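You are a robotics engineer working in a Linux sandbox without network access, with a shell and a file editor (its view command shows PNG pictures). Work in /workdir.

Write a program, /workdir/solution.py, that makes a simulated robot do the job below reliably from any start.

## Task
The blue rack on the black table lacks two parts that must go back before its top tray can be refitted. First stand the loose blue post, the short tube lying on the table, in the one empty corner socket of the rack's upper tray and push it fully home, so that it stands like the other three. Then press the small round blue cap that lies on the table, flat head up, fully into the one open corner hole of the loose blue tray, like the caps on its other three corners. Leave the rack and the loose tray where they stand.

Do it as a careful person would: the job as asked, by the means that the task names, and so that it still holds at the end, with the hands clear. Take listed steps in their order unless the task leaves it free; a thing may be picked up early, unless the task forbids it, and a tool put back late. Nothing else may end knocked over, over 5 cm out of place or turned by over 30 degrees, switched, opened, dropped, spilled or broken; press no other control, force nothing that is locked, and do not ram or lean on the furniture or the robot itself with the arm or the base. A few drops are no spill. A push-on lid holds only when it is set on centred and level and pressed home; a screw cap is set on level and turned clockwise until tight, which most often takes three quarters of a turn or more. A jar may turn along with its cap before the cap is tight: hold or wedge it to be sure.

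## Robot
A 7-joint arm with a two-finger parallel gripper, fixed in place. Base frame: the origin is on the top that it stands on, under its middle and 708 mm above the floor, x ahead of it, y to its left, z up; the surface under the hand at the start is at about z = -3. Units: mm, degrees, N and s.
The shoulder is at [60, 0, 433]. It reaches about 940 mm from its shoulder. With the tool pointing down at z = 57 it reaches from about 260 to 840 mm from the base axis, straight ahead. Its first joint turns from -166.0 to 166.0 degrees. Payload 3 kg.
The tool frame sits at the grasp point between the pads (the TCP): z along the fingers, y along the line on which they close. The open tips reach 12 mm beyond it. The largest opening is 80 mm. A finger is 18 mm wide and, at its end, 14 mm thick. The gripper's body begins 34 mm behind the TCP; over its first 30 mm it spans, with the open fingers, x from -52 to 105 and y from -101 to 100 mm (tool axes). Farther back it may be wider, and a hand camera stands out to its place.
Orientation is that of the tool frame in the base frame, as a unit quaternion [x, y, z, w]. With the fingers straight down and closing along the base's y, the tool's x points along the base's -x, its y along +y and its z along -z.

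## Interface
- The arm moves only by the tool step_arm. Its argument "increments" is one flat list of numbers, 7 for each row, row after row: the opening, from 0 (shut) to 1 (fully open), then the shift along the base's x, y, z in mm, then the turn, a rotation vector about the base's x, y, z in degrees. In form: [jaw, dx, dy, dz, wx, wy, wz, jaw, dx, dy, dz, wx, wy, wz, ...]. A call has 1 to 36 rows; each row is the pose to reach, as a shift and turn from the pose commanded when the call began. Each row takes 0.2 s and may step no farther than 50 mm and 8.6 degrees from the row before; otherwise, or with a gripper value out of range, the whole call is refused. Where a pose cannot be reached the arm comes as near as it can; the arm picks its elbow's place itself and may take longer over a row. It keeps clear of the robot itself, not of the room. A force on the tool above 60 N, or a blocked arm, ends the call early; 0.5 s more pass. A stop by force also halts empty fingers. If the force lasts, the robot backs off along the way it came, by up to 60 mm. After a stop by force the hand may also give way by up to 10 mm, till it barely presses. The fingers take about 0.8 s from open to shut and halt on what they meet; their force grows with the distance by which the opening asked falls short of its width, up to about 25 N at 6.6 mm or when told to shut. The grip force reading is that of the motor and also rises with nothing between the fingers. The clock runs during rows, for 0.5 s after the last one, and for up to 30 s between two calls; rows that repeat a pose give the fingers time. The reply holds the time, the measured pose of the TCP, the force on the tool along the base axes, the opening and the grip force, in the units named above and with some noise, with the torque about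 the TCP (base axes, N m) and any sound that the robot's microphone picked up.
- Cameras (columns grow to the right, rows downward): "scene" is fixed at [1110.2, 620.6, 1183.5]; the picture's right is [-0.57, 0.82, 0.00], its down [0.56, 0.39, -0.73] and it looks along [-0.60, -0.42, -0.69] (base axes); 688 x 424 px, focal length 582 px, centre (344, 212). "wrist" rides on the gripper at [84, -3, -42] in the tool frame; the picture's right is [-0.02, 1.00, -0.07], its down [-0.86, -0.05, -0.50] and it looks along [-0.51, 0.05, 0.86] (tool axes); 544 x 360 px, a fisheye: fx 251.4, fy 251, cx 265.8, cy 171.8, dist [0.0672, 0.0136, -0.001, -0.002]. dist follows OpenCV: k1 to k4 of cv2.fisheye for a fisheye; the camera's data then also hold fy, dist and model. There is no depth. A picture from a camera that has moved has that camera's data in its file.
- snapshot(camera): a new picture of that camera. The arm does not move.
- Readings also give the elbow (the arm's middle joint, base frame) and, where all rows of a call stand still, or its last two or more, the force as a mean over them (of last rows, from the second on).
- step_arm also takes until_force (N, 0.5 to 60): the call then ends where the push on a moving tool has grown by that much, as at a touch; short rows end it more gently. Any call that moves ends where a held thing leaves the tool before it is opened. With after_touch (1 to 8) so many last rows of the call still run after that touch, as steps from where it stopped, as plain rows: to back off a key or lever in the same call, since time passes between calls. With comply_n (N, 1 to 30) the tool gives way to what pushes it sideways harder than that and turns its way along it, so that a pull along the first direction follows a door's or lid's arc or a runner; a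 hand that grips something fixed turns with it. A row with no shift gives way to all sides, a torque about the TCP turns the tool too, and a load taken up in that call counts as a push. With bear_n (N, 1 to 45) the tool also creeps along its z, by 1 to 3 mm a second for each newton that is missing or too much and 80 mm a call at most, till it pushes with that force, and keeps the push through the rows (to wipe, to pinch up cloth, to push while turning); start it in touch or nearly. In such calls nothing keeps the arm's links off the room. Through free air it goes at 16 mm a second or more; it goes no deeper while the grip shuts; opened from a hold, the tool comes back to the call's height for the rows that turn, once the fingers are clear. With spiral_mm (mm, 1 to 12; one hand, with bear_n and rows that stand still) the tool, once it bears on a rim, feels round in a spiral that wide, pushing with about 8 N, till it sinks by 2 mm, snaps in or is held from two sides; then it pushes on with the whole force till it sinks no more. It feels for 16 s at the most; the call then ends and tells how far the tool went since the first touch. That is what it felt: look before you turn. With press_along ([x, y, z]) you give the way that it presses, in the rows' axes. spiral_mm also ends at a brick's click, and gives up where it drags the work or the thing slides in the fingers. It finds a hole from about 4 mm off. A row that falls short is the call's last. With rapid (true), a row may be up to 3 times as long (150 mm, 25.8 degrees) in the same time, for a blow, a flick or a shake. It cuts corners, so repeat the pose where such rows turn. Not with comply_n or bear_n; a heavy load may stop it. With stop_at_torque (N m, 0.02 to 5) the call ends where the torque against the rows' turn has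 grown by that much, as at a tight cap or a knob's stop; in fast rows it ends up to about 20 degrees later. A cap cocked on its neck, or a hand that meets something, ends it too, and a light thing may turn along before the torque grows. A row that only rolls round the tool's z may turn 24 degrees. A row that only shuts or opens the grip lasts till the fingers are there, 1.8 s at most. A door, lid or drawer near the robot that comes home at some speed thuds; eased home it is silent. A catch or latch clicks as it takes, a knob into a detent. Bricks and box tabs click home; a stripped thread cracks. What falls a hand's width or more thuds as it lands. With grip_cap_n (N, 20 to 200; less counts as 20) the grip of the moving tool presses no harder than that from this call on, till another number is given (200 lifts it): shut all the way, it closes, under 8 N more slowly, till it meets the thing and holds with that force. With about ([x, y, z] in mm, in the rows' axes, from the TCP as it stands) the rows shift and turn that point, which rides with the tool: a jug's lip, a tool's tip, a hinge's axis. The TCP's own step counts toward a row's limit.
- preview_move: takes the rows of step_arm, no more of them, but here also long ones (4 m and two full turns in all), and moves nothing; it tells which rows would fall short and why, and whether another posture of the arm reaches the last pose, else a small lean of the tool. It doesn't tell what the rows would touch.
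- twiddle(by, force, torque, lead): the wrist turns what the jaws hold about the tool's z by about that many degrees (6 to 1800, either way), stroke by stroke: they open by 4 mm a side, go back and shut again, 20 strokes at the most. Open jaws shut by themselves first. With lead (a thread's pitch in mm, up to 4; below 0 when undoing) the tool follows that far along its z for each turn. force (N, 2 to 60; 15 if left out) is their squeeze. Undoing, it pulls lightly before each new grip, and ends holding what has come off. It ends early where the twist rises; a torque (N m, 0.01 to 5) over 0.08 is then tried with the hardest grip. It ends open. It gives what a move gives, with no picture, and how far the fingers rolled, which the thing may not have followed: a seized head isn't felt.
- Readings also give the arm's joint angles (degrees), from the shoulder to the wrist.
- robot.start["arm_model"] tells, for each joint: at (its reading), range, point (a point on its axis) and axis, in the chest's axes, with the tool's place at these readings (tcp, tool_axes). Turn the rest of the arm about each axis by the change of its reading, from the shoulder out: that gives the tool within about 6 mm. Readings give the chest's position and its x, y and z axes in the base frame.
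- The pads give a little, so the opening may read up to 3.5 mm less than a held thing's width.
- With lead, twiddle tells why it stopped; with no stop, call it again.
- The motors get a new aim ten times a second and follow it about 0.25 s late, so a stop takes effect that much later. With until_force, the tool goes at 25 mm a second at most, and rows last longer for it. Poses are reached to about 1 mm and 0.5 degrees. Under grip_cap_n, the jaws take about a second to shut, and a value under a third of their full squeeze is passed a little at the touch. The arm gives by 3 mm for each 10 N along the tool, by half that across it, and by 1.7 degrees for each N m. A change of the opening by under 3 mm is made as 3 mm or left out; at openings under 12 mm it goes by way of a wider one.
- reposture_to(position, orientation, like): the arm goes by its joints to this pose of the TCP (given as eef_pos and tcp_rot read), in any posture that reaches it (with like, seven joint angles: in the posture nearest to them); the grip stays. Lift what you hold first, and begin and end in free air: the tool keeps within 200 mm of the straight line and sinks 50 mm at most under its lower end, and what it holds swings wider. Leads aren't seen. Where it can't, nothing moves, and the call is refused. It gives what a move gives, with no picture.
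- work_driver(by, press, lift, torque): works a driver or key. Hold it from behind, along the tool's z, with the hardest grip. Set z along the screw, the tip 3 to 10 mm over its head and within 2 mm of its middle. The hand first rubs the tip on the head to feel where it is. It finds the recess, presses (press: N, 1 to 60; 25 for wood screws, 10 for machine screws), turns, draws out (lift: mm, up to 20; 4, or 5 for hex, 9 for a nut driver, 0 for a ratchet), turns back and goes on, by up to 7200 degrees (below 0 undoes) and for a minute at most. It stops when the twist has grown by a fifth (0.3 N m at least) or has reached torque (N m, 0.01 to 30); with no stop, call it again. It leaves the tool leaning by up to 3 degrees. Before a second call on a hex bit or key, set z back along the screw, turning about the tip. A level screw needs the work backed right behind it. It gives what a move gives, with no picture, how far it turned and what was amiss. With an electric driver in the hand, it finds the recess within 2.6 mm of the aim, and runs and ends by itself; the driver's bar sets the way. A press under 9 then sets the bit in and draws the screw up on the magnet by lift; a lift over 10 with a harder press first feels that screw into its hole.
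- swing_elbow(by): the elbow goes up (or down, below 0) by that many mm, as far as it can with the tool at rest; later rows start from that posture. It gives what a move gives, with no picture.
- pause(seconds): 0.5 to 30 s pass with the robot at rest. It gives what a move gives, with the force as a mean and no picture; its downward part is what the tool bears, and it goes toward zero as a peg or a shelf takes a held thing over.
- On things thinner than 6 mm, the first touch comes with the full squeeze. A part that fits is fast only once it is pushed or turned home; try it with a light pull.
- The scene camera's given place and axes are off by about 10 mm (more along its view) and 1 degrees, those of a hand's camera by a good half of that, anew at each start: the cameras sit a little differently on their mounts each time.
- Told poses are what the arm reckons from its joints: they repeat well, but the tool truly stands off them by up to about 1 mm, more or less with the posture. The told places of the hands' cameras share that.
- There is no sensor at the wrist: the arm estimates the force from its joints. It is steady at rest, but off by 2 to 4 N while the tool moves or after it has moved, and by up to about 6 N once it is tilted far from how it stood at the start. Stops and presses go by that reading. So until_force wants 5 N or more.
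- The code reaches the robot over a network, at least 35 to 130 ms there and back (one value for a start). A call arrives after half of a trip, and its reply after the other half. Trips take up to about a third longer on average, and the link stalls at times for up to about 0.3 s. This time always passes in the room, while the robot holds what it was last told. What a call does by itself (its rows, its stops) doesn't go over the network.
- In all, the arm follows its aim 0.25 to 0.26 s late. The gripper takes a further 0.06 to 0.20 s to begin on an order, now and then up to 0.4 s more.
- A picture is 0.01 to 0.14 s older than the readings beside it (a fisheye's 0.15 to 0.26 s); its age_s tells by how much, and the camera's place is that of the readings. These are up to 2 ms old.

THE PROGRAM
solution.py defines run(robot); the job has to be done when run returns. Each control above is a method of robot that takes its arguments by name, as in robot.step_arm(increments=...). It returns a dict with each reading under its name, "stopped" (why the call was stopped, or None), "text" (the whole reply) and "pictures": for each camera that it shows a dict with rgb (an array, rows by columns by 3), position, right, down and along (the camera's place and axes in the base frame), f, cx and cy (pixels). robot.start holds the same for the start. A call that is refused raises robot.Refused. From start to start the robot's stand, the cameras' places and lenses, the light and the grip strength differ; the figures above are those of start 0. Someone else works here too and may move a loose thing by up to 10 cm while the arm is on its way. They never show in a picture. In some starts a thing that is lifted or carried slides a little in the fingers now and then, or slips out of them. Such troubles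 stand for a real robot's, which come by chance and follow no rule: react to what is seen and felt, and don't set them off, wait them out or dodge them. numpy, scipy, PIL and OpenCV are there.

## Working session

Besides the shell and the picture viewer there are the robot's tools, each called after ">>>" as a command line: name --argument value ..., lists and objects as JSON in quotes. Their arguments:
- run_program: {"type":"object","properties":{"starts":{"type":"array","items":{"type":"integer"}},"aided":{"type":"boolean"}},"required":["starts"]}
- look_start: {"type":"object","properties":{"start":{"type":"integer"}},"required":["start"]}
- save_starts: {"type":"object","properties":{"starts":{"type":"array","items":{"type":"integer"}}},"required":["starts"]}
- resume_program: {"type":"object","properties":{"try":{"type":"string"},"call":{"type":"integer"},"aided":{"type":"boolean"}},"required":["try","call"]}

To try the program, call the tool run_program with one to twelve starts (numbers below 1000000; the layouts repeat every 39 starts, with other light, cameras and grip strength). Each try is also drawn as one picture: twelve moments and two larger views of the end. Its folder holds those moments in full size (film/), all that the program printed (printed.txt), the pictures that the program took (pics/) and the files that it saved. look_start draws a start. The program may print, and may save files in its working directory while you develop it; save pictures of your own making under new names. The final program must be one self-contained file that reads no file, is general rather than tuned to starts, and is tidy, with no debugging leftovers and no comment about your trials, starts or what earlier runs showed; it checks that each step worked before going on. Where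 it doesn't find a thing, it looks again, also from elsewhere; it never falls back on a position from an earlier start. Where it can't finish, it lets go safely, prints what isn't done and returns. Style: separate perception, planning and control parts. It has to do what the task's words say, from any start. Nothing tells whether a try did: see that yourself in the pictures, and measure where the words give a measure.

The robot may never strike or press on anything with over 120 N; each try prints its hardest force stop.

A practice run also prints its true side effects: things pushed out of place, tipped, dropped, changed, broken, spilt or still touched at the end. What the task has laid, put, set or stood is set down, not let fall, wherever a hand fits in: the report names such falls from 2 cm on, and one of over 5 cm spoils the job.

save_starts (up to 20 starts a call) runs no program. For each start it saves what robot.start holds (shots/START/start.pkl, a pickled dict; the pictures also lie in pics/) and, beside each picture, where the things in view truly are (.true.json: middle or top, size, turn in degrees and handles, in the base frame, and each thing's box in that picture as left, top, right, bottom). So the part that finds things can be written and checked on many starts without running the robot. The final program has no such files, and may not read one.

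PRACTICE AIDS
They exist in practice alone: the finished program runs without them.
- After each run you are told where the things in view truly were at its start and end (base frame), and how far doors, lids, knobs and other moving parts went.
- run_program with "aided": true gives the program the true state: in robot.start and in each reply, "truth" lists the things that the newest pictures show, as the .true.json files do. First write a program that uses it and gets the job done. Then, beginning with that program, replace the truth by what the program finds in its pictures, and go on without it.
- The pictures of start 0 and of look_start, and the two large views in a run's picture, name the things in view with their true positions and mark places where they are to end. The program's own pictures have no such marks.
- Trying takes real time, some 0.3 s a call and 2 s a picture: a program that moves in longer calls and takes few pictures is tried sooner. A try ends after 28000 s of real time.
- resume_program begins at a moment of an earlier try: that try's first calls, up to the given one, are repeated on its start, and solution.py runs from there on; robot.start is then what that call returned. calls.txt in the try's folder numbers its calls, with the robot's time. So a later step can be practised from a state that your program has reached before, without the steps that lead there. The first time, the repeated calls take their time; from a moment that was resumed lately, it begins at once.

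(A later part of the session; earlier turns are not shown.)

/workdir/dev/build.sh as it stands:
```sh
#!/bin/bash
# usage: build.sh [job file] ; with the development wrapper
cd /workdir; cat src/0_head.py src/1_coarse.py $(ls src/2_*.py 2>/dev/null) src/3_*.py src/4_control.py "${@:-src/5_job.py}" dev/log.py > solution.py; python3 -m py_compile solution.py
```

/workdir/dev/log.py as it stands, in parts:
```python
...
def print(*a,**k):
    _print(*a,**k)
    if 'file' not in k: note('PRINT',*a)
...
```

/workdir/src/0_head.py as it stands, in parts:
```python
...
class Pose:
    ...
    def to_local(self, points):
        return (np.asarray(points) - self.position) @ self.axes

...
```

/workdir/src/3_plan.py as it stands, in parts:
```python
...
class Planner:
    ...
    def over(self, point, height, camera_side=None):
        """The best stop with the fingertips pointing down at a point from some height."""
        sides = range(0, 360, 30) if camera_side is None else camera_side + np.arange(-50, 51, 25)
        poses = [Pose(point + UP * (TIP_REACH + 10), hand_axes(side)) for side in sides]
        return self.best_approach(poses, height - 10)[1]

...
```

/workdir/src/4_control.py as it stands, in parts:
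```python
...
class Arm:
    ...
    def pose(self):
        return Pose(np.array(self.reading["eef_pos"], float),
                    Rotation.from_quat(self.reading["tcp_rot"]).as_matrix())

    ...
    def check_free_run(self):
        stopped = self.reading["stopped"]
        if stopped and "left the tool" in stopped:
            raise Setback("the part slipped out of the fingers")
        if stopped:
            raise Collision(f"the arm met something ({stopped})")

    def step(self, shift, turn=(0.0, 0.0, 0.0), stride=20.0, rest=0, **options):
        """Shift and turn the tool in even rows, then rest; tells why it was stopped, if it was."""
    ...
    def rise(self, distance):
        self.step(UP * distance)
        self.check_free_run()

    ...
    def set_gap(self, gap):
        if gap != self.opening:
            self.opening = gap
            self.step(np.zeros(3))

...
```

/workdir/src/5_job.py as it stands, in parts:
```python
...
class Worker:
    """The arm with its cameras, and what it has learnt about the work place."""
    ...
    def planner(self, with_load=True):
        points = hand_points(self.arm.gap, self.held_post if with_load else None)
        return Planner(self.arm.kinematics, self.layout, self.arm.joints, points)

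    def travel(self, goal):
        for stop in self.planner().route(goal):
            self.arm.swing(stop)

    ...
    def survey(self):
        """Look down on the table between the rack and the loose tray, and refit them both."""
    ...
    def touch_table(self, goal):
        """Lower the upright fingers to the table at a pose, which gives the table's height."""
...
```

View /workdir/pics/v.png

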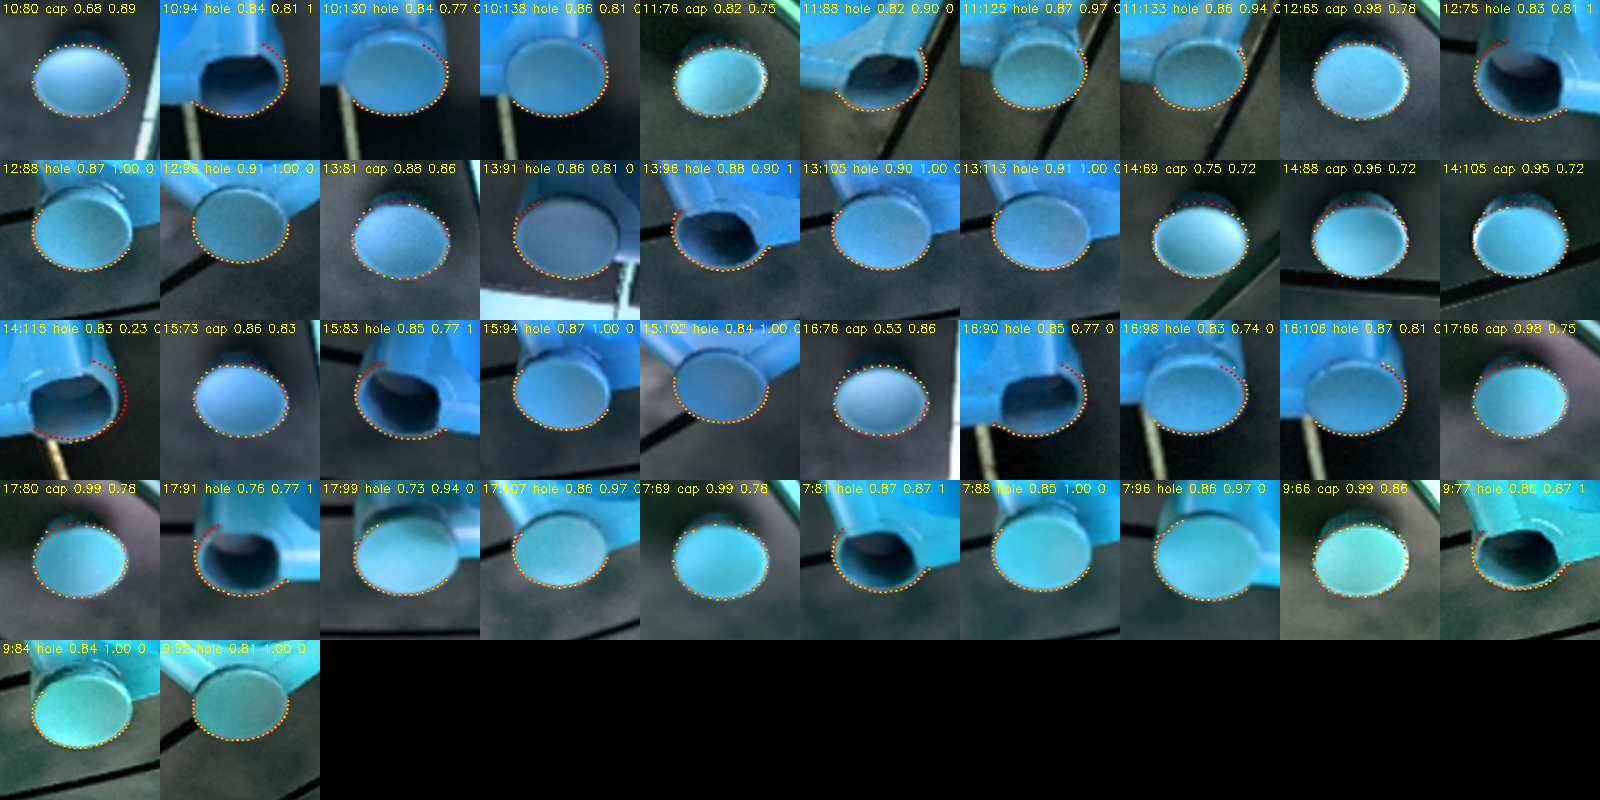

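```bash
cd /workdir && cat > dev/e8.py <<'E'

def run(robot):
    w=Worker(robot); w.survey(); arm=w.arm
    def tru(name):
        return min([t for t in arm.reading['truth'] if t['name']==name],key=lambda t:np.linalg.norm(arm.pose.position-t['centre']))
    arm.step(np.zeros(3))
    c=min([t for t in arm.reading['truth'] if t['name']=='blue corner cap'],key=lambda t:t['centre'][2])
    c=np.array(c['centre']); arm.set_gap(44); stop=w.planner().over(c,50); w.travel(stop)
    w.touch_table(Pose(c,stop.pose.axes)); arm.rise(0.5); arm.set_gap(0); o=[]
    try:
        for d in [(0,0,0),(0,0,60),(0,0,50)]+[(40,0,0),(-40,0,0)]*7:
            arm.step(np.array(d,float)); t=tru('blue corner cap'); o.append(f"{arm.reading['time']}:{arm.pose.to_local(t['centre']).round(0).astype(int).tolist()}".replace(' ','')); arm.check_free_run()
    except Setback as e: o.append(str(e))
    print(arm.reading['finger_force'],*o)
E
dev/build.sh src/5_job.py dev/e8.py
```

```text
(no output)
```

>>> run_program --starts '[3,10,13,14,17]' --aided true

```text
start 3: the program ran to its end; ended at 44 s after 32 calls; force stops 0; side effects: blue cap3 is still touched; picture: runs/018_start3/film.png
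truly, at the start (base frame, mm): blue middle tray middle [475.0, -91.0, 197.0], turned -143.0 degrees; blue top tray middle [186.0, 466.0, 29.0], turned -134.0 degrees; blue corner cap middle [362.0, 432.0, 61.0], turned -134.0 degrees; blue corner cap middle [147.0, 640.0, 61.0], turned -134.0 degrees; blue corner cap middle [10.0, 499.0, 61.0], turned -134.0 degrees
truly, at the end (base frame, mm): blue middle tray middle [475.0, -91.0, 197.0], turned -143.0 degrees; blue top tray middle [186.0, 466.0, 29.0], turned -134.0 degrees; blue corner cap middle [396.0, 263.0, 107.0], turned -135.0 degrees; blue post middle [288.0, 201.0, 4.0], turned -134.0 degrees; blue corner cap middle [362.0, 432.0, 61.0], turned -134.0 degrees; blue post middle [463.0, 88.0, 113.0], turned -143.0 degrees; blue post middle [307.0, -30.0, 281.0], turned -143.0 degrees; blue bottom tray middle [475.0, -91.0, 29.0], turned -143.0 degrees; short black post middle [250.0, -123.0, 166.0], turned -130.0 degrees
22.1 28.2:[0,0,7] 29.3:[-1,0,7] 30.5:[0,0,7] 31.4:[0,0,7] 32.4:[-1,-1,7] 33.4:[-1,0,7] 34.3:[0,0,7] 35.3:[-1,0,7] 36.2:[-1,0,7] 37.2:[-1,-1,7] 38.2:[0,0,8] 39.1:[0,0,9] 40.1:[0,0,9] 41.1:[0,0,9] 42.0:[0,0,9] 43.0:[0,0,9] 44.0:[0,0,9]

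start 10: the program ran to its end; ended at 42 s after 31 calls; force stops 0; side effects: blue cap3 is still touched; picture: runs/018_start10/film.png
truly, at the start (base frame, mm): blue middle tray middle [193.0, -440.0, 201.0], turned 169.0 degrees; blue top tray middle [417.0, 145.0, 33.0], turned 178.0 degrees; blue corner cap middle [521.0, 291.0, 65.0], turned 178.0 degrees; blue corner cap middle [325.0, 299.0, 65.0], turned 178.0 degrees; blue corner cap middle [509.0, -9.0, 65.0], turned 178.0 degrees
truly, at the end (base frame, mm): blue middle tray middle [193.0, -440.0, 201.0], turned 169.0 degrees; blue top tray middle [417.0, 145.0, 33.0], turned 178.0 degrees; blue corner cap middle [406.0, -144.0, 114.0], turned 178.0 degrees; blue post middle [287.0, -107.0, 8.0], turned 178.0 degrees; blue corner cap middle [509.0, -9.0, 65.0], turned 178.0 degrees; blue post middle [319.0, -313.0, 117.0], turned 169.0 degrees; blue post middle [127.0, -274.0, 285.0], turned 169.0 degrees; blue bottom tray middle [193.0, -440.0, 33.0], turned 169.0 degrees; short black post middle [20.0, -294.0, 170.0], turned -179.0 degrees
51.1 25.6:[0,1,8] 26.8:[0,0,8] 28.1:[0,0,8] 29.1:[0,1,8] 30.1:[-1,0,8] 31.1:[0,1,8] 32.2:[-1,0,8] 33.2:[0,1,7] 34.2:[-1,1,8] 35.3:[0,0,8] 36.3:[0,1,8] 37.3:[-1,1,8] 38.3:[0,0,8] 39.4:[0,0,8] 40.4:[0,1,8] 41.4:[0,1,8] 42.4:[0,1,8]

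start 13: the program ran to its end; ended at 46 s after 36 calls; force stops 0; side effects: blue cap3 is still touched; picture: runs/018_start13/film.png
truly, at the start (base frame, mm): blue middle tray middle [453.0, -185.0, 196.0], turned -142.0 degrees; blue top tray middle [158.0, 368.0, 28.0], turned -133.0 degrees; blue post middle [284.0, -126.0, 280.0], turned -142.0 degrees; long black post middle [228.0, -220.0, 482.0], turned -130.0 degrees; blue post middle [622.0, -244.0, 280.0], turned -142.0 degrees; blue post middle [439.0, -6.0, 112.0], turned -142.0 degrees; blue post middle [466.0, -363.0, 280.0], turned -142.0 degrees; blue post middle [284.0, -126.0, 112.0], turned -142.0 degrees; long black post middle [456.0, -409.0, 482.0], turned -130.0 degrees; black middle tray middle [293.0, -373.0, 306.0], turned -130.0 degrees; short black post middle [228.0, -220.0, 165.0], turned -130.0 degrees; black top tray middle [293.0, -373.0, 658.0], turned -130.0 degrees; long black post middle [130.0, -338.0, 482.0], turned -130.0 degrees; blue bottom tray middle [453.0, -185.0, 28.0], turned -142.0 degrees; blue post middle [622.0, -244.0, 112.0], turned -142.0 degrees; short black post middle [456.0, -409.0, 165.0], turned -130.0 degrees
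truly, at the end (base frame, mm): blue middle tray middle [453.0, -185.0, 196.0], turned -142.0 degrees; blue top tray middle [158.0, 368.0, 28.0], turned -133.0 degrees; blue corner cap middle [369.0, 169.0, 107.0], turned -135.0 degrees; blue post middle [262.0, 105.0, 3.0], turned -133.0 degrees; blue corner cap middle [334.0, 337.0, 60.0], turned -133.0 degrees; blue post middle [439.0, -6.0, 112.0], turned -142.0 degrees; blue post middle [284.0, -126.0, 280.0], turned -142.0 degrees; blue bottom tray middle [453.0, -185.0, 28.0], turned -142.0 degrees; short black post middle [228.0, -220.0, 165.0], turned -130.0 degrees
40.2 29.5:[0,0,8] 30.7:[1,0,7] 31.9:[1,0,8] 32.9:[0,0,7] 33.9:[1,1,7] 34.9:[1,1,8] 35.8:[0,0,7] 36.8:[1,0,9] 37.8:[0,1,9] 38.8:[1,0,10] 39.8:[1,0,9] 40.8:[0,0,9] 41.8:[0,0,10] 42.8:[0,1,10] 43.8:[0,0,9] 44.8:[0,0,9] 45.8:[0,0,9]

start 14: the program ran to its end; ended at 44 s after 31 calls; force stops 0; side effects: blue cap3 is still touched; picture: runs/018_start14/film.png
truly, at the start (base frame, mm): blue middle tray middle [560.0, -132.0, 200.0], turned -142.0 degrees; blue top tray middle [264.0, 421.0, 32.0], turned -133.0 degrees; long black post middle [336.0, -167.0, 486.0], turned -130.0 degrees; blue post middle [391.0, -73.0, 284.0], turned -142.0 degrees; black middle tray middle [401.0, -321.0, 310.0], turned -130.0 degrees; short black post middle [336.0, -167.0, 169.0], turned -130.0 degrees; long black post middle [238.0, -286.0, 486.0], turned -130.0 degrees; blue post middle [391.0, -73.0, 116.0], turned -142.0 degrees; blue post middle [574.0, -310.0, 284.0], turned -142.0 degrees; long black post middle [564.0, -356.0, 486.0], turned -130.0 degrees; blue post middle [546.0, 47.0, 116.0], turned -142.0 degrees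; blue post middle [730.0, -191.0, 284.0], turned -142.0 degrees; short black post middle [238.0, -286.0, 169.0], turned -130.0 degrees; short black post middle [564.0, -356.0, 169.0], turned -130.0 degrees; blue bottom tray middle [560.0, -132.0, 32.0], turned -142.0 degrees; blue post middle [574.0, -310.0, 116.0], turned -142.0 degrees
truly, at the end (base frame, mm): blue middle tray middle [560.0, -132.0, 200.0], turned -142.0 degrees; blue top tray middle [264.0, 421.0, 32.0], turned -133.0 degrees; blue corner cap middle [476.0, 221.0, 111.0], turned -135.0 degrees; blue post middle [369.0, 157.0, 7.0], turned -133.0 degrees; blue corner cap middle [441.0, 389.0, 64.0], turned -133.0 degrees; blue post middle [546.0, 47.0, 116.0], turned -142.0 degrees; blue bottom tray middle [560.0, -132.0, 32.0], turned -142.0 degrees
42.9 27.6:[1,-1,7] 28.8:[1,0,7] 30.1:[1,-1,7] 31.1:[1,0,6] 32.1:[1,-1,7] 33.1:[1,0,7] 34.1:[1,0,7] 35.1:[0,-1,7] 36.2:[1,-1,7] 37.2:[1,-1,7] 38.2:[1,-1,7] 39.2:[1,-1,6] 40.2:[1,-1,7] 41.2:[1,-1,9] 42.2:[1,-1,9] 43.2:[1,0,8] 44.2:[1,0,8]

start 17: the program ran to its end; ended at 42 s after 31 calls; force stops 0; side effects: blue cap3 is still touched; picture: runs/018_start17/film.png
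truly, at the start (base frame, mm): blue middle tray middle [605.0, -190.0, 199.0], turned -144.0 degrees; blue top tray middle [329.0, 373.0, 31.0], turned -135.0 degrees; blue post middle [438.0, -125.0, 283.0], turned -144.0 degrees; long black post middle [379.0, -217.0, 485.0], turned -132.0 degrees; black middle tray middle [438.0, -373.0, 309.0], turned -132.0 degrees; blue post middle [612.0, -369.0, 283.0], turned -144.0 degrees; short black post middle [379.0, -217.0, 168.0], turned -132.0 degrees; blue post middle [438.0, -125.0, 115.0], turned -144.0 degrees; blue post middle [772.0, -255.0, 283.0], turned -144.0 degrees; long black post middle [600.0, -414.0, 485.0], turned -132.0 degrees; blue post middle [597.0, -11.0, 115.0], turned -144.0 degrees; long black post middle [277.0, -332.0, 485.0], turned -132.0 degrees; short black post middle [600.0, -414.0, 168.0], turned -132.0 degrees; blue bottom tray middle [605.0, -190.0, 31.0], turned -144.0 degrees; blue post middle [612.0, -369.0, 115.0], turned -144.0 degrees; short black post middle [277.0, -332.0, 168.0], turned -132.0 degrees
truly, at the end (base frame, mm): blue middle tray middle [605.0, -190.0, 199.0], turned -144.0 degrees; blue top tray middle [329.0, 373.0, 31.0], turned -135.0 degrees; blue corner cap middle [533.0, 165.0, 112.0], turned -135.0 degrees; blue post middle [425.0, 106.0, 6.0], turned -135.0 degrees; blue corner cap middle [504.0, 335.0, 63.0], turned -135.0 degrees; blue post middle [597.0, -11.0, 115.0], turned -144.0 degrees; blue post middle [438.0, -125.0, 115.0], turned -144.0 degrees; blue post middle [438.0, -125.0, 283.0], turned -144.0 degrees; blue bottom tray middle [605.0, -190.0, 31.0], turned -144.0 degrees; short black post middle [379.0, -217.0, 168.0],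 turned -132.0 degrees
62.1 26.3:[0,0,7] 27.5:[0,1,7] 28.6:[1,1,6] 29.6:[0,0,6] 30.6:[0,-1,7] 31.5:[1,-1,7] 32.5:[0,-1,7] 33.4:[0,0,6] 34.4:[0,0,6] 35.3:[0,0,6] 36.3:[0,0,7] 37.2:[1,0,7] 38.2:[0,0,6] 39.2:[0,0,6] 40.1:[0,0,7] 41.1:[0,0,7] 42.0:[1,0,6]
```

```bash
cd /workdir && wc -l src/*.py && cat src/0_head.py src/5_job.py
```

```text
  125 src/0_head.py
  223 src/1_coarse.py
  178 src/2_fine.py
  121 src/2_parts.py
  323 src/3_plan.py
  113 src/4_control.py
  423 src/5_job.py
 1506 total
"""Refit the blue rack's missing post and the loose tray's missing cap.

Perception finds the parts in pictures, planning chooses grasps and arm
postures, control moves the arm, and the job ties them together and checks
each step. Units are mm, degrees and N, in the robot's base frame.
"""
import copy
import heapq
from dataclasses import dataclass, replace
from functools import cached_property

import cv2
import numpy as np
from scipy.ndimage import gaussian_filter1d, map_coordinates
from scipy.optimize import least_squares, minimize
from scipy.spatial.transform import Rotation

# The parts.
CORNERS = np.array([[98.0, 150.0], [-98.0, 150.0], [-98.0, -150.0], [98.0, -150.0]])
TRAY_HEIGHT = 70.0
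RACK_HEIGHT = 238.0
BOSS_RADIUS = 13.0
TUBE_RADIUS = 12.0
HOLE_RADIUS = 10.0
SOCKET_DEPTH = 14.0
POST_LENGTH = 126.0
POST_RADIUS = 9.9
POST_BAND = 11.0
CAP_RADIUS = 11.7
CAP_HEIGHT = 10.4
CAP_HEAD = 2.4

# The robot and its table.
TABLE_GUESS = -3.0
TIP_REACH = 12.0
FINGER_HALF_WIDTH = 9.0
MAX_GAP = 80.0

# The way of working.
ATTEMPTS = 5
SAFE_ROOM = 35.0
GRASP_GAP = 44.0
POST_GRIPS = (64.0, 72.0, 56.0, 48.0)
CAP_STICK_OUT = 4.5
TOUCH_FORCE = 6.0
PRESS_FORCE = 42.0
PART_LIKENESS = {"post": 0.6, "cap": 0.3}

UP = np.array([0.0, 0.0, 1.0])


class Setback(Exception):
    """A step did not work; the job may look again and repeat it."""


class Collision(Setback):
    """The arm met something where there should have been free room."""


# --------------------------------------------------------------------------
# Geometry
# --------------------------------------------------------------------------

def unit(vectors):
    vectors = np.asarray(vectors, float)
    return vectors / np.maximum(np.linalg.norm(vectors, axis=-1, keepdims=True), 1e-9)


def level(vector):
    return np.asarray(vector, float) * [1.0, 1.0, 0.0]


def at_height(point, z):
    return np.array([point[0], point[1], z])


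def heading(angle):
    return np.array([np.cos(np.radians(angle)), np.sin(np.radians(angle)), 0.0])


def bearing(vector):
    return np.degrees(np.arctan2(vector[1], vector[0]))


def rotation(rotvec):
    return Rotation.from_rotvec(rotvec, degrees=True).as_matrix()


def rotvec(matrix):
    return Rotation.from_matrix(matrix).as_rotvec(degrees=True)


def angle_between(a, b):
    return np.degrees(np.arccos(np.clip(unit(a) @ unit(b), -1.0, 1.0)))


def hand_axes(side, lean=0.0):
    """Tool axes, fingers down, camera toward the bearing `side` and raised by `lean`."""
    across = heading(side - 90.0)
    return rotation(across * lean) @ np.column_stack([heading(side), across, -UP])


@dataclass
class Pose:
    position: np.ndarray
    axes: np.ndarray

    def to_base(self, points):
        return np.asarray(points) @ self.axes.T + self.position

    def to_local(self, points):
        return (np.asarray(points) - self.position) @ self.axes

    def shifted(self, shift):
        return Pose(self.position + shift, self.axes)

    def inverse(self):
        return Pose(self.to_local(np.zeros(3)), self.axes.T)

    def lines_up_with(self, other):
        """Whether the other pose lies nearly plumb over or under this one, turned alike."""
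        return (np.linalg.norm(level(self.position - other.position)) < 12
                and np.linalg.norm(rotvec(self.axes @ other.axes.T)) < 8)


# --------------------------------------------------------------------------
# The job: moving about and looking
# --------------------------------------------------------------------------

class Worker:
    """The arm with its cameras, and what it has learnt about the work place."""

    # The hand's turn and lean, the camera's distance, and where the target is in the picture.
    CALIBRATION_VIEWS = ((-80, -15, 150, (0, -22)), (-80, 15, 125, (0, 10)),
                         (0, 15, 135, (-28, 0)), (90, 15, 135, (28, 0)),
                         (170, 10, 125, (0, 8)), (170, -10, 220, (0, -18)))

    def __init__(self, robot):
        self.arm = Arm(robot)
        told, tool = View(robot.start["pictures"]["wrist"]).told, self.arm.pose
        self.camera = Pose(tool.to_local(told.position), tool.axes.T @ told.axes)
        self.mount = np.zeros(6)
        self.layout = None
        self.overview = None
        self.held_post = None

    def planner(self, with_load=True):
        points = hand_points(self.arm.gap, self.held_post if with_load else None)
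        return Planner(self.arm.kinematics, self.layout, self.arm.joints, points)

    def travel(self, goal):
        for stop in self.planner().route(goal):
            self.arm.swing(stop)

    def look(self):
        view = View(self.arm.picture("wrist")).mounted(self.mount)
        view.fingers = [self.arm.pose.to_base(finger) for finger in fingers(self.arm.gap)]
        return view

    def look_at(self, target, turn, lean, distance, aside=(0, 0)):
        """A view from `turn` degrees round from the robot's side, or None if there is no room."""
        axes = hand_axes(bearing(self.arm.kinematics.toward_base(target)) + turn, lean)
        stop = self.planner().viewpoint(self.camera, target, axes, distance, aside)
        if stop is None:
            return None
        self.travel(stop)
        return self.look()

    def covers(self, view):
        return self.layout.rack.solids() + self.layout.tray.solids() + view.fingers

    def find_layout(self):
        """Find the rack and the loose tray, and bring the hand out over the open table."""
        for shift in ((0, 0, 0), (0, 0, 60), (0, 100, 0), (0, -200, 0)):
            if any(shift):
                self.arm.step(np.array(shift), stride=5.0, until_force=10)
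            for camera in ("scene", "wrist"):
                if shelves := find_shelves(View(self.arm.picture(camera)), TABLE_GUESS):
                    self.layout = Layout(TABLE_GUESS, *shelves)
                    if self.layout.before_rack(self.arm.pose.position) < 150:
                        self.arm.move(self.arm.pose.shifted(100 * self.planner().way_out()))
                    return
        raise Setback("the rack and the loose tray were not found")

    def survey(self):
        """Look down on the table between the rack and the loose tray, and refit them both."""
        if self.layout is None:
            self.find_layout()
        self.arm.set_gap(MAX_GAP)
        layout = self.layout
        across = bearing(layout.rack.top - layout.tray.top) + 90
        turn = across - bearing(self.arm.kinematics.toward_base(layout.work_spot))
        view = self.look_at(layout.work_spot, (turn + 90) % 180 - 90, 26, 500)
        if view is None:
            raise Setback("the hand cannot get over the table")
        fits = [search_shelf(view, shelf.top, shelf.height, 120.0, shelf.yaw + np.arange(-30, 31, 10))
                for shelf in (layout.rack, layout.tray)]
        note("shelves", [score for score, _ in fits])
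        if min(score for score, _ in fits) < 0.45:
            self.layout = None
            raise Setback("the rack and the loose tray are not where they seemed to be")
        self.layout = replace(layout, rack=fits[0][1], tray=fits[1][1])
        self.overview = view

    def darkest_corners(self, shelf):
        """The numbers of a shelf's corners, those first that look open in the overview."""
        note("darkness", [corner_darkness(self.overview, corner) for corner in shelf.corners()])
        return np.argsort([-corner_darkness(self.overview, corner) for corner in shelf.corners()])

    def find_socket(self):
        """The number of the rack's empty corner, its socket, and the socket's edges."""
        rack = self.layout.rack
        for index in self.darkest_corners(rack):
            guess = Hole(rack.corners()[index], rack.outward(index))
            for turn in (-60, 30):
                if view := self.look_at(guess.centre, turn, 8, 250):
                    likeness, hole = spot_hole(view, guess, 25)
                    hole, edges = fit_hole(view, hole)
                    note("corner", index, likeness, edges.agreement(hole), shape=hole, edges=edges)
                    if likeness > 0.15 and edges.agreement(hole) > 0.6:
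                        return index, hole, edges
        raise Setback("no empty socket was found")

    def measure_socket(self):
        """Look at the rack's empty socket from all round, which also shows how the camera sits."""
        vacant, socket, edges = self.find_socket()
        self.layout = replace(self.layout, vacant=vacant)
        sightings = [edges]
        for viewpoint in self.CALIBRATION_VIEWS:
            if view := self.look_at(socket.centre, *viewpoint):
                likeness, hole = spot_hole(view, socket, 4 + 16 / len(sightings))
                hole, edges = fit_hole(view, hole)
                note("socket", likeness, edges.agreement(hole), shape=hole, edges=edges)
                if edges.agreement(hole) > 0.6:
                    sightings.append(edges)
                    self.mount, socket = calibrate(sightings, socket)
        sightings = [Edges(edges.view.mounted(self.mount), socket, 2.5) for edges in sightings]
        self.mount, socket = calibrate(sightings, socket)
        note("calibrated", self.mount, [edges.agreement(socket) for edges in sightings], shape=socket)
        if sum(edges.agreement(socket) > 0.6 for edges in sightings) < 5:
            self.mount = np.zeros(6)
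            raise Setback("the views of the socket do not agree")
        self.layout = replace(self.layout, rack=self.layout.rack.pinned(vacant, socket.centre))
        return socket

    def find_loose(self, spot, name):
        """Where a part lies on the table: from the overview, or else from other places."""
        middle = self.layout.work_spot
        likeness, part = spot(self.overview, middle, 350, self.covers(self.overview))
        note("find", name, likeness, shape=part)
        places = [middle + 200 * heading(angle) for angle in range(0, 360, 60)] + [middle]
        while likeness < PART_LIKENESS[name]:
            if not places:
                raise Setback(f"the {name} was not found")
            place = places.pop()
            if self.layout.before_rack(place) > 60 and (view := self.look_at(place, 0, 15, 330)):
                likeness, part = spot(view, place, 300, self.covers(view))
                note("find", name, likeness, shape=part)
        return part

    def touch_table(self, goal):
        """Lower the upright fingers to the table at a pose, which gives the table's height."""
        arm = self.arm
        start = Pose(at_height(goal.position, self.layout.table + TIP_REACH + 32), goal.axes)
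        arm.settle(start, tolerance=0.8)
        if arm.feel_down(22, 10, stride=4.0) or not arm.feel_down(22, TOUCH_FORCE):
            raise Setback("the fingers did not come down on the table")
        self.layout = self.layout.on_table_at(arm.height - TIP_REACH)

    def press(self, top, force):
        """Press down with the shut fingers near a point; returns the height that they find."""
        self.arm.set_gap(0)
        self.travel(self.planner().over(top, 40))
        self.arm.move(Pose(top + UP * (TIP_REACH + 16), self.arm.pose.axes))
        touched = self.arm.feel_down(26 + force / 3, force)
        height = self.arm.height - TIP_REACH
        self.arm.rise(50)
        note("pressed", height - top[2], self.arm.reading["contact_force"])
        return height if touched else -np.inf

    def peck(self, mouth, offsets, force, depth):
        """Lower the held part by up to `depth` around a pose until it enters; tells if it did."""
        arm = self.arm
        for offset in offsets:
            arm.settle(mouth.shifted(offset + UP * 4))
            arm.feel_down(arm.height - mouth.position[2] + depth, force)
            sunk = mouth.position[2] - arm.height
            note("peck", offset, sunk, arm.reading["contact_force"], arm.heard_snap)
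            if not arm.holds_something:
                raise Setback("the part slipped out of the fingers")
            if arm.heard_snap or sunk > min(depth / 2, 5.0):
                return True
            arm.rise(max(sunk, 0) + 4)
        return False

    def lay_down(self, pose):
        """Set what the hand holds down on the table at a pose, and let go."""
        self.travel(self.planner().best_approach([pose], 70)[1])
        self.arm.move(pose.shifted(UP * 30))
        self.arm.feel_down(36, TOUCH_FORCE, stride=2.0)
        self.arm.set_gap(GRASP_GAP)
        self.held_post = None
        self.arm.rise(70)


# --------------------------------------------------------------------------
# The job: its two steps
# --------------------------------------------------------------------------

class PostStep:
    """Stands the loose post in the rack's empty socket."""

    aim = "standing the post in the rack's empty socket"

    def __init__(self, worker):
        self.worker, self.arm = worker, worker.arm
        self.socket = None
        self.taken_from = None
        self.placed = False

    def attempt(self):
        if not self.placed:
            self.worker.survey()
            self.socket = self.socket or self.worker.measure_socket()
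            self.pick(self.worker.find_loose(spot_post, "post"))
            self.insert()
        self.push_home()

    def pick(self, post):
        worker, arm = self.worker, self.arm
        arm.set_gap(GRASP_GAP)
        for _ in range(4):
            grip, stop = worker.planner().post_grasp(post, 70)
            worker.travel(stop)
            view = worker.look()
            near = at_height(post.centre, worker.layout.table)
            likeness, post = spot_post(view, near, 120, worker.covers(view))
            post, edges = fit_lying_post(view, post)
            note("post", likeness, edges.agreement(post), grip, shape=post, edges=edges)
            if likeness < PART_LIKENESS["post"] or edges.agreement(post) < 0.5:
                raise Setback("the post is not where it was seen")
            if grip.pose(post).lines_up_with(stop.pose):
                break
        else:
            raise Setback("the post does not lie still")
        worker.touch_table(grip.pose(post))
        self.taken_from = arm.pose
        arm.set_gap(0)
        if abs(arm.gap - 2 * POST_RADIUS) > 4:
            arm.set_gap(GRASP_GAP)
            raise Setback("the fingers missed the post")
        self.gauge_camera(grip)
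        arm.rise(70)

    def gauge_camera(self, grip):
        """While the gripped post lies on the table its depth is known; set the camera's by it."""
        worker = self.worker
        foot = np.array([grip.distance, 0.0, TIP_REACH - POST_RADIUS])
        worker.held_post = HeldPost(foot, np.array([-1.0, 0.0, 0.0]), shown=grip.distance - 18)
        self.measure_grip()
        seen, axes = worker.held_post.foot, worker.camera.axes[:, ::2]
        shift = np.linalg.solve(axes[1:], (foot - seen)[1:])
        note("gauge", shift)
        worker.mount[:3:2] += shift
        worker.held_post.foot = seen + axes @ shift

    def measure_grip(self):
        """See how the post lies in the fingers."""
        worker, arm = self.worker, self.arm
        view = worker.look()
        if not arm.holds_something:
            raise Setback("the post slipped out of the fingers")
        post, edges = fit_held_post(view, worker.held_post.carried(arm.pose), arm.pose)
        note("held", edges.agreement(post), post.carried(arm.pose.inverse()), shape=post, edges=edges)
        if edges.agreement(post, 1.5) < 0.5:
            raise Setback("the post has shifted too far in the fingers")
        worker.held_post = post.carried(arm.pose.inverse())

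    def insert(self):
        worker, arm = self.worker, self.arm
        stop = worker.planner(with_load=False).post_insertion(worker.held_post, self.socket, 60)
        side = bearing(-stop.pose.axes[:, 2])
        worker.travel(stop)
        self.measure_grip()
        for count in (1, 7, 19):
            arm.move(upright_pose(worker.held_post, self.socket, side).shifted(UP * 16))
            self.measure_grip()
            mouth = upright_pose(worker.held_post, self.socket, side)
            if worker.peck(mouth, search_pattern(side, 1.4, count), 18, SOCKET_DEPTH + 8):
                break
        else:
            self.socket = None
            raise Setback("the post does not go into the socket")
        arm.set_gap(GRASP_GAP)
        self.placed, worker.held_post = True, None
        worker.layout = replace(worker.layout, vacant=None)
        arm.move(arm.pose.shifted(70 * heading(side)))

    def push_home(self):
        home = self.socket.centre + UP * (POST_LENGTH - SOCKET_DEPTH)
        excess = self.worker.press(home, PRESS_FORCE) - home[2]
        if excess < -8:
            self.placed, self.socket = False, None
            raise Setback("the post is not in the socket")
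        if excess > 3:
            raise Setback("the post is not fully home")


class CapStep:
    """Presses the loose cap into the loose tray's open hole."""

    aim = "pressing the cap into the loose tray's open hole"

    def __init__(self, worker):
        self.worker, self.arm = worker, worker.arm
        self.hole = None
        self.taken_from = None
        self.placed = False

    def attempt(self):
        if not self.placed:
            self.worker.survey()
            self.pick(self.worker.find_loose(spot_cap, "cap"))
            self.hole = self.find_hole()
            self.insert()
        self.push_home()

    def pick(self, cap):
        worker, arm = self.worker, self.arm
        arm.set_gap(GRASP_GAP)
        for _ in range(4):
            stop = worker.planner().over(cap.centre, 50)
            worker.travel(stop)
            view = worker.look()
            near = at_height(cap.centre, worker.layout.table)
            likeness, cap = spot_cap(view, near, 120, worker.covers(view))
            cap, edges = fit_cap(view, cap)
            note("cap", likeness, edges.agreement(cap), shape=cap, edges=edges)
            if likeness < PART_LIKENESS["cap"] or edges.agreement(cap) < 0.5:
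                raise Setback("the cap is not where it was seen")
            grasp = Pose(cap.centre, stop.pose.axes)
            if grasp.lines_up_with(stop.pose):
                break
        else:
            raise Setback("the cap does not lie still")
        worker.touch_table(grasp)
        height = worker.layout.table + TIP_REACH + CAP_STICK_OUT
        arm.settle(Pose(at_height(cap.centre, height), grasp.axes))
        self.taken_from = arm.pose
        arm.set_gap(0)
        if abs(arm.gap - 2 * CAP_RADIUS) > 4:
            arm.set_gap(GRASP_GAP)
            raise Setback("the fingers missed the cap")
        arm.rise(60)

    def inspect(self, guess):
        """Go over a corner of the tray; returns where it is and whether its hole is open."""
        worker = self.worker
        worker.travel(worker.planner().over(guess.centre, 45, guess.outward + 180))
        view = worker.look()
        likeness, boss, edges = locate_boss(view, guess, 30)
        darkness = corner_darkness(view, boss.centre)
        note("hole", likeness, edges.agreement(boss), darkness, shape=boss, edges=edges)
        if likeness < 0.5 or edges.agreement(boss) < 0.4:
            raise Setback("the tray's corner is not where it was seen")
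        return boss, darkness > 0.6

    def find_hole(self):
        tray = self.worker.layout.tray
        for index in self.worker.darkest_corners(tray):
            boss, is_open = self.inspect(Boss(tray.corners()[index], tray.outward(index)))
            if is_open:
                return boss
        raise Setback("no open corner was found")

    def insert(self):
        worker, arm = self.worker, self.arm
        if not arm.holds_something:
            raise Setback("the cap slipped out of the fingers")
        side = bearing(arm.pose.axes[:, 0])
        mouth = Pose(self.hole.centre + UP * (TIP_REACH + CAP_STICK_OUT), hand_axes(side))
        if not worker.peck(mouth, search_pattern(side, 1.1, 19), 12, CAP_STICK_OUT - 0.7):
            raise Setback("the cap does not go into the hole")
        self.hole.centre = at_height(arm.pose.position, self.hole.centre[2])
        arm.set_gap(GRASP_GAP)
        self.placed = True
        arm.rise(45)

    def push_home(self):
        _, is_open = self.inspect(self.hole)
        if not is_open:
            home = self.hole.centre + UP * CAP_HEAD
            excess = self.worker.press(home, PRESS_FORCE) - home[2]
            if excess > 1.2:
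                raise Setback("the cap is not fully home")
            _, is_open = self.inspect(self.hole)
        if is_open:
            self.placed = False
            raise Setback("the cap is not in the hole")


def clear_hand(worker, step):
    """After a setback: lift the hand, and put what it holds back where it was taken from."""
    arm = worker.arm
    if not arm.holds_something:
        worker.held_post = None
    if worker.layout and worker.planner().room(arm.pose) < SAFE_ROOM:
        arm.rise(50)
    if arm.holds_something:
        worker.lay_down(step.taken_from)


def let_go(arm):
    """Set what the hand still holds down on whatever is under it."""
    if arm.holds_something:
        arm.feel_down(arm.height, 2 * TOUCH_FORCE, stride=4.0)
        arm.set_gap(GRASP_GAP)
        arm.step(-50 * arm.pose.axes[:, 2], until_force=2 * TOUCH_FORCE)


def carry_out(worker, step):
    """Try a step until it works, but not on after a second collision; tells whether it worked."""
    collisions = 0
    for attempt in range(ATTEMPTS + 1):
        try:
            if attempt:
                clear_hand(worker, step)
            if attempt < ATTEMPTS:
                step.attempt()
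                return True
        except Setback as setback:
            print(f"Setback in {step.aim}: {setback}.")
            collisions += isinstance(setback, Collision)
            if collisions == 2:
                break
    let_go(worker.arm)
    return False


def run(robot):
    worker = Worker(robot)
    steps = [PostStep(worker), CapStep(worker)]
    while steps and carry_out(worker, steps[0]):
        steps.pop(0)
    for step in steps:
        print(f"Not done: {step.aim}.")
    if not steps:
        print("The post and the cap are home.")
```

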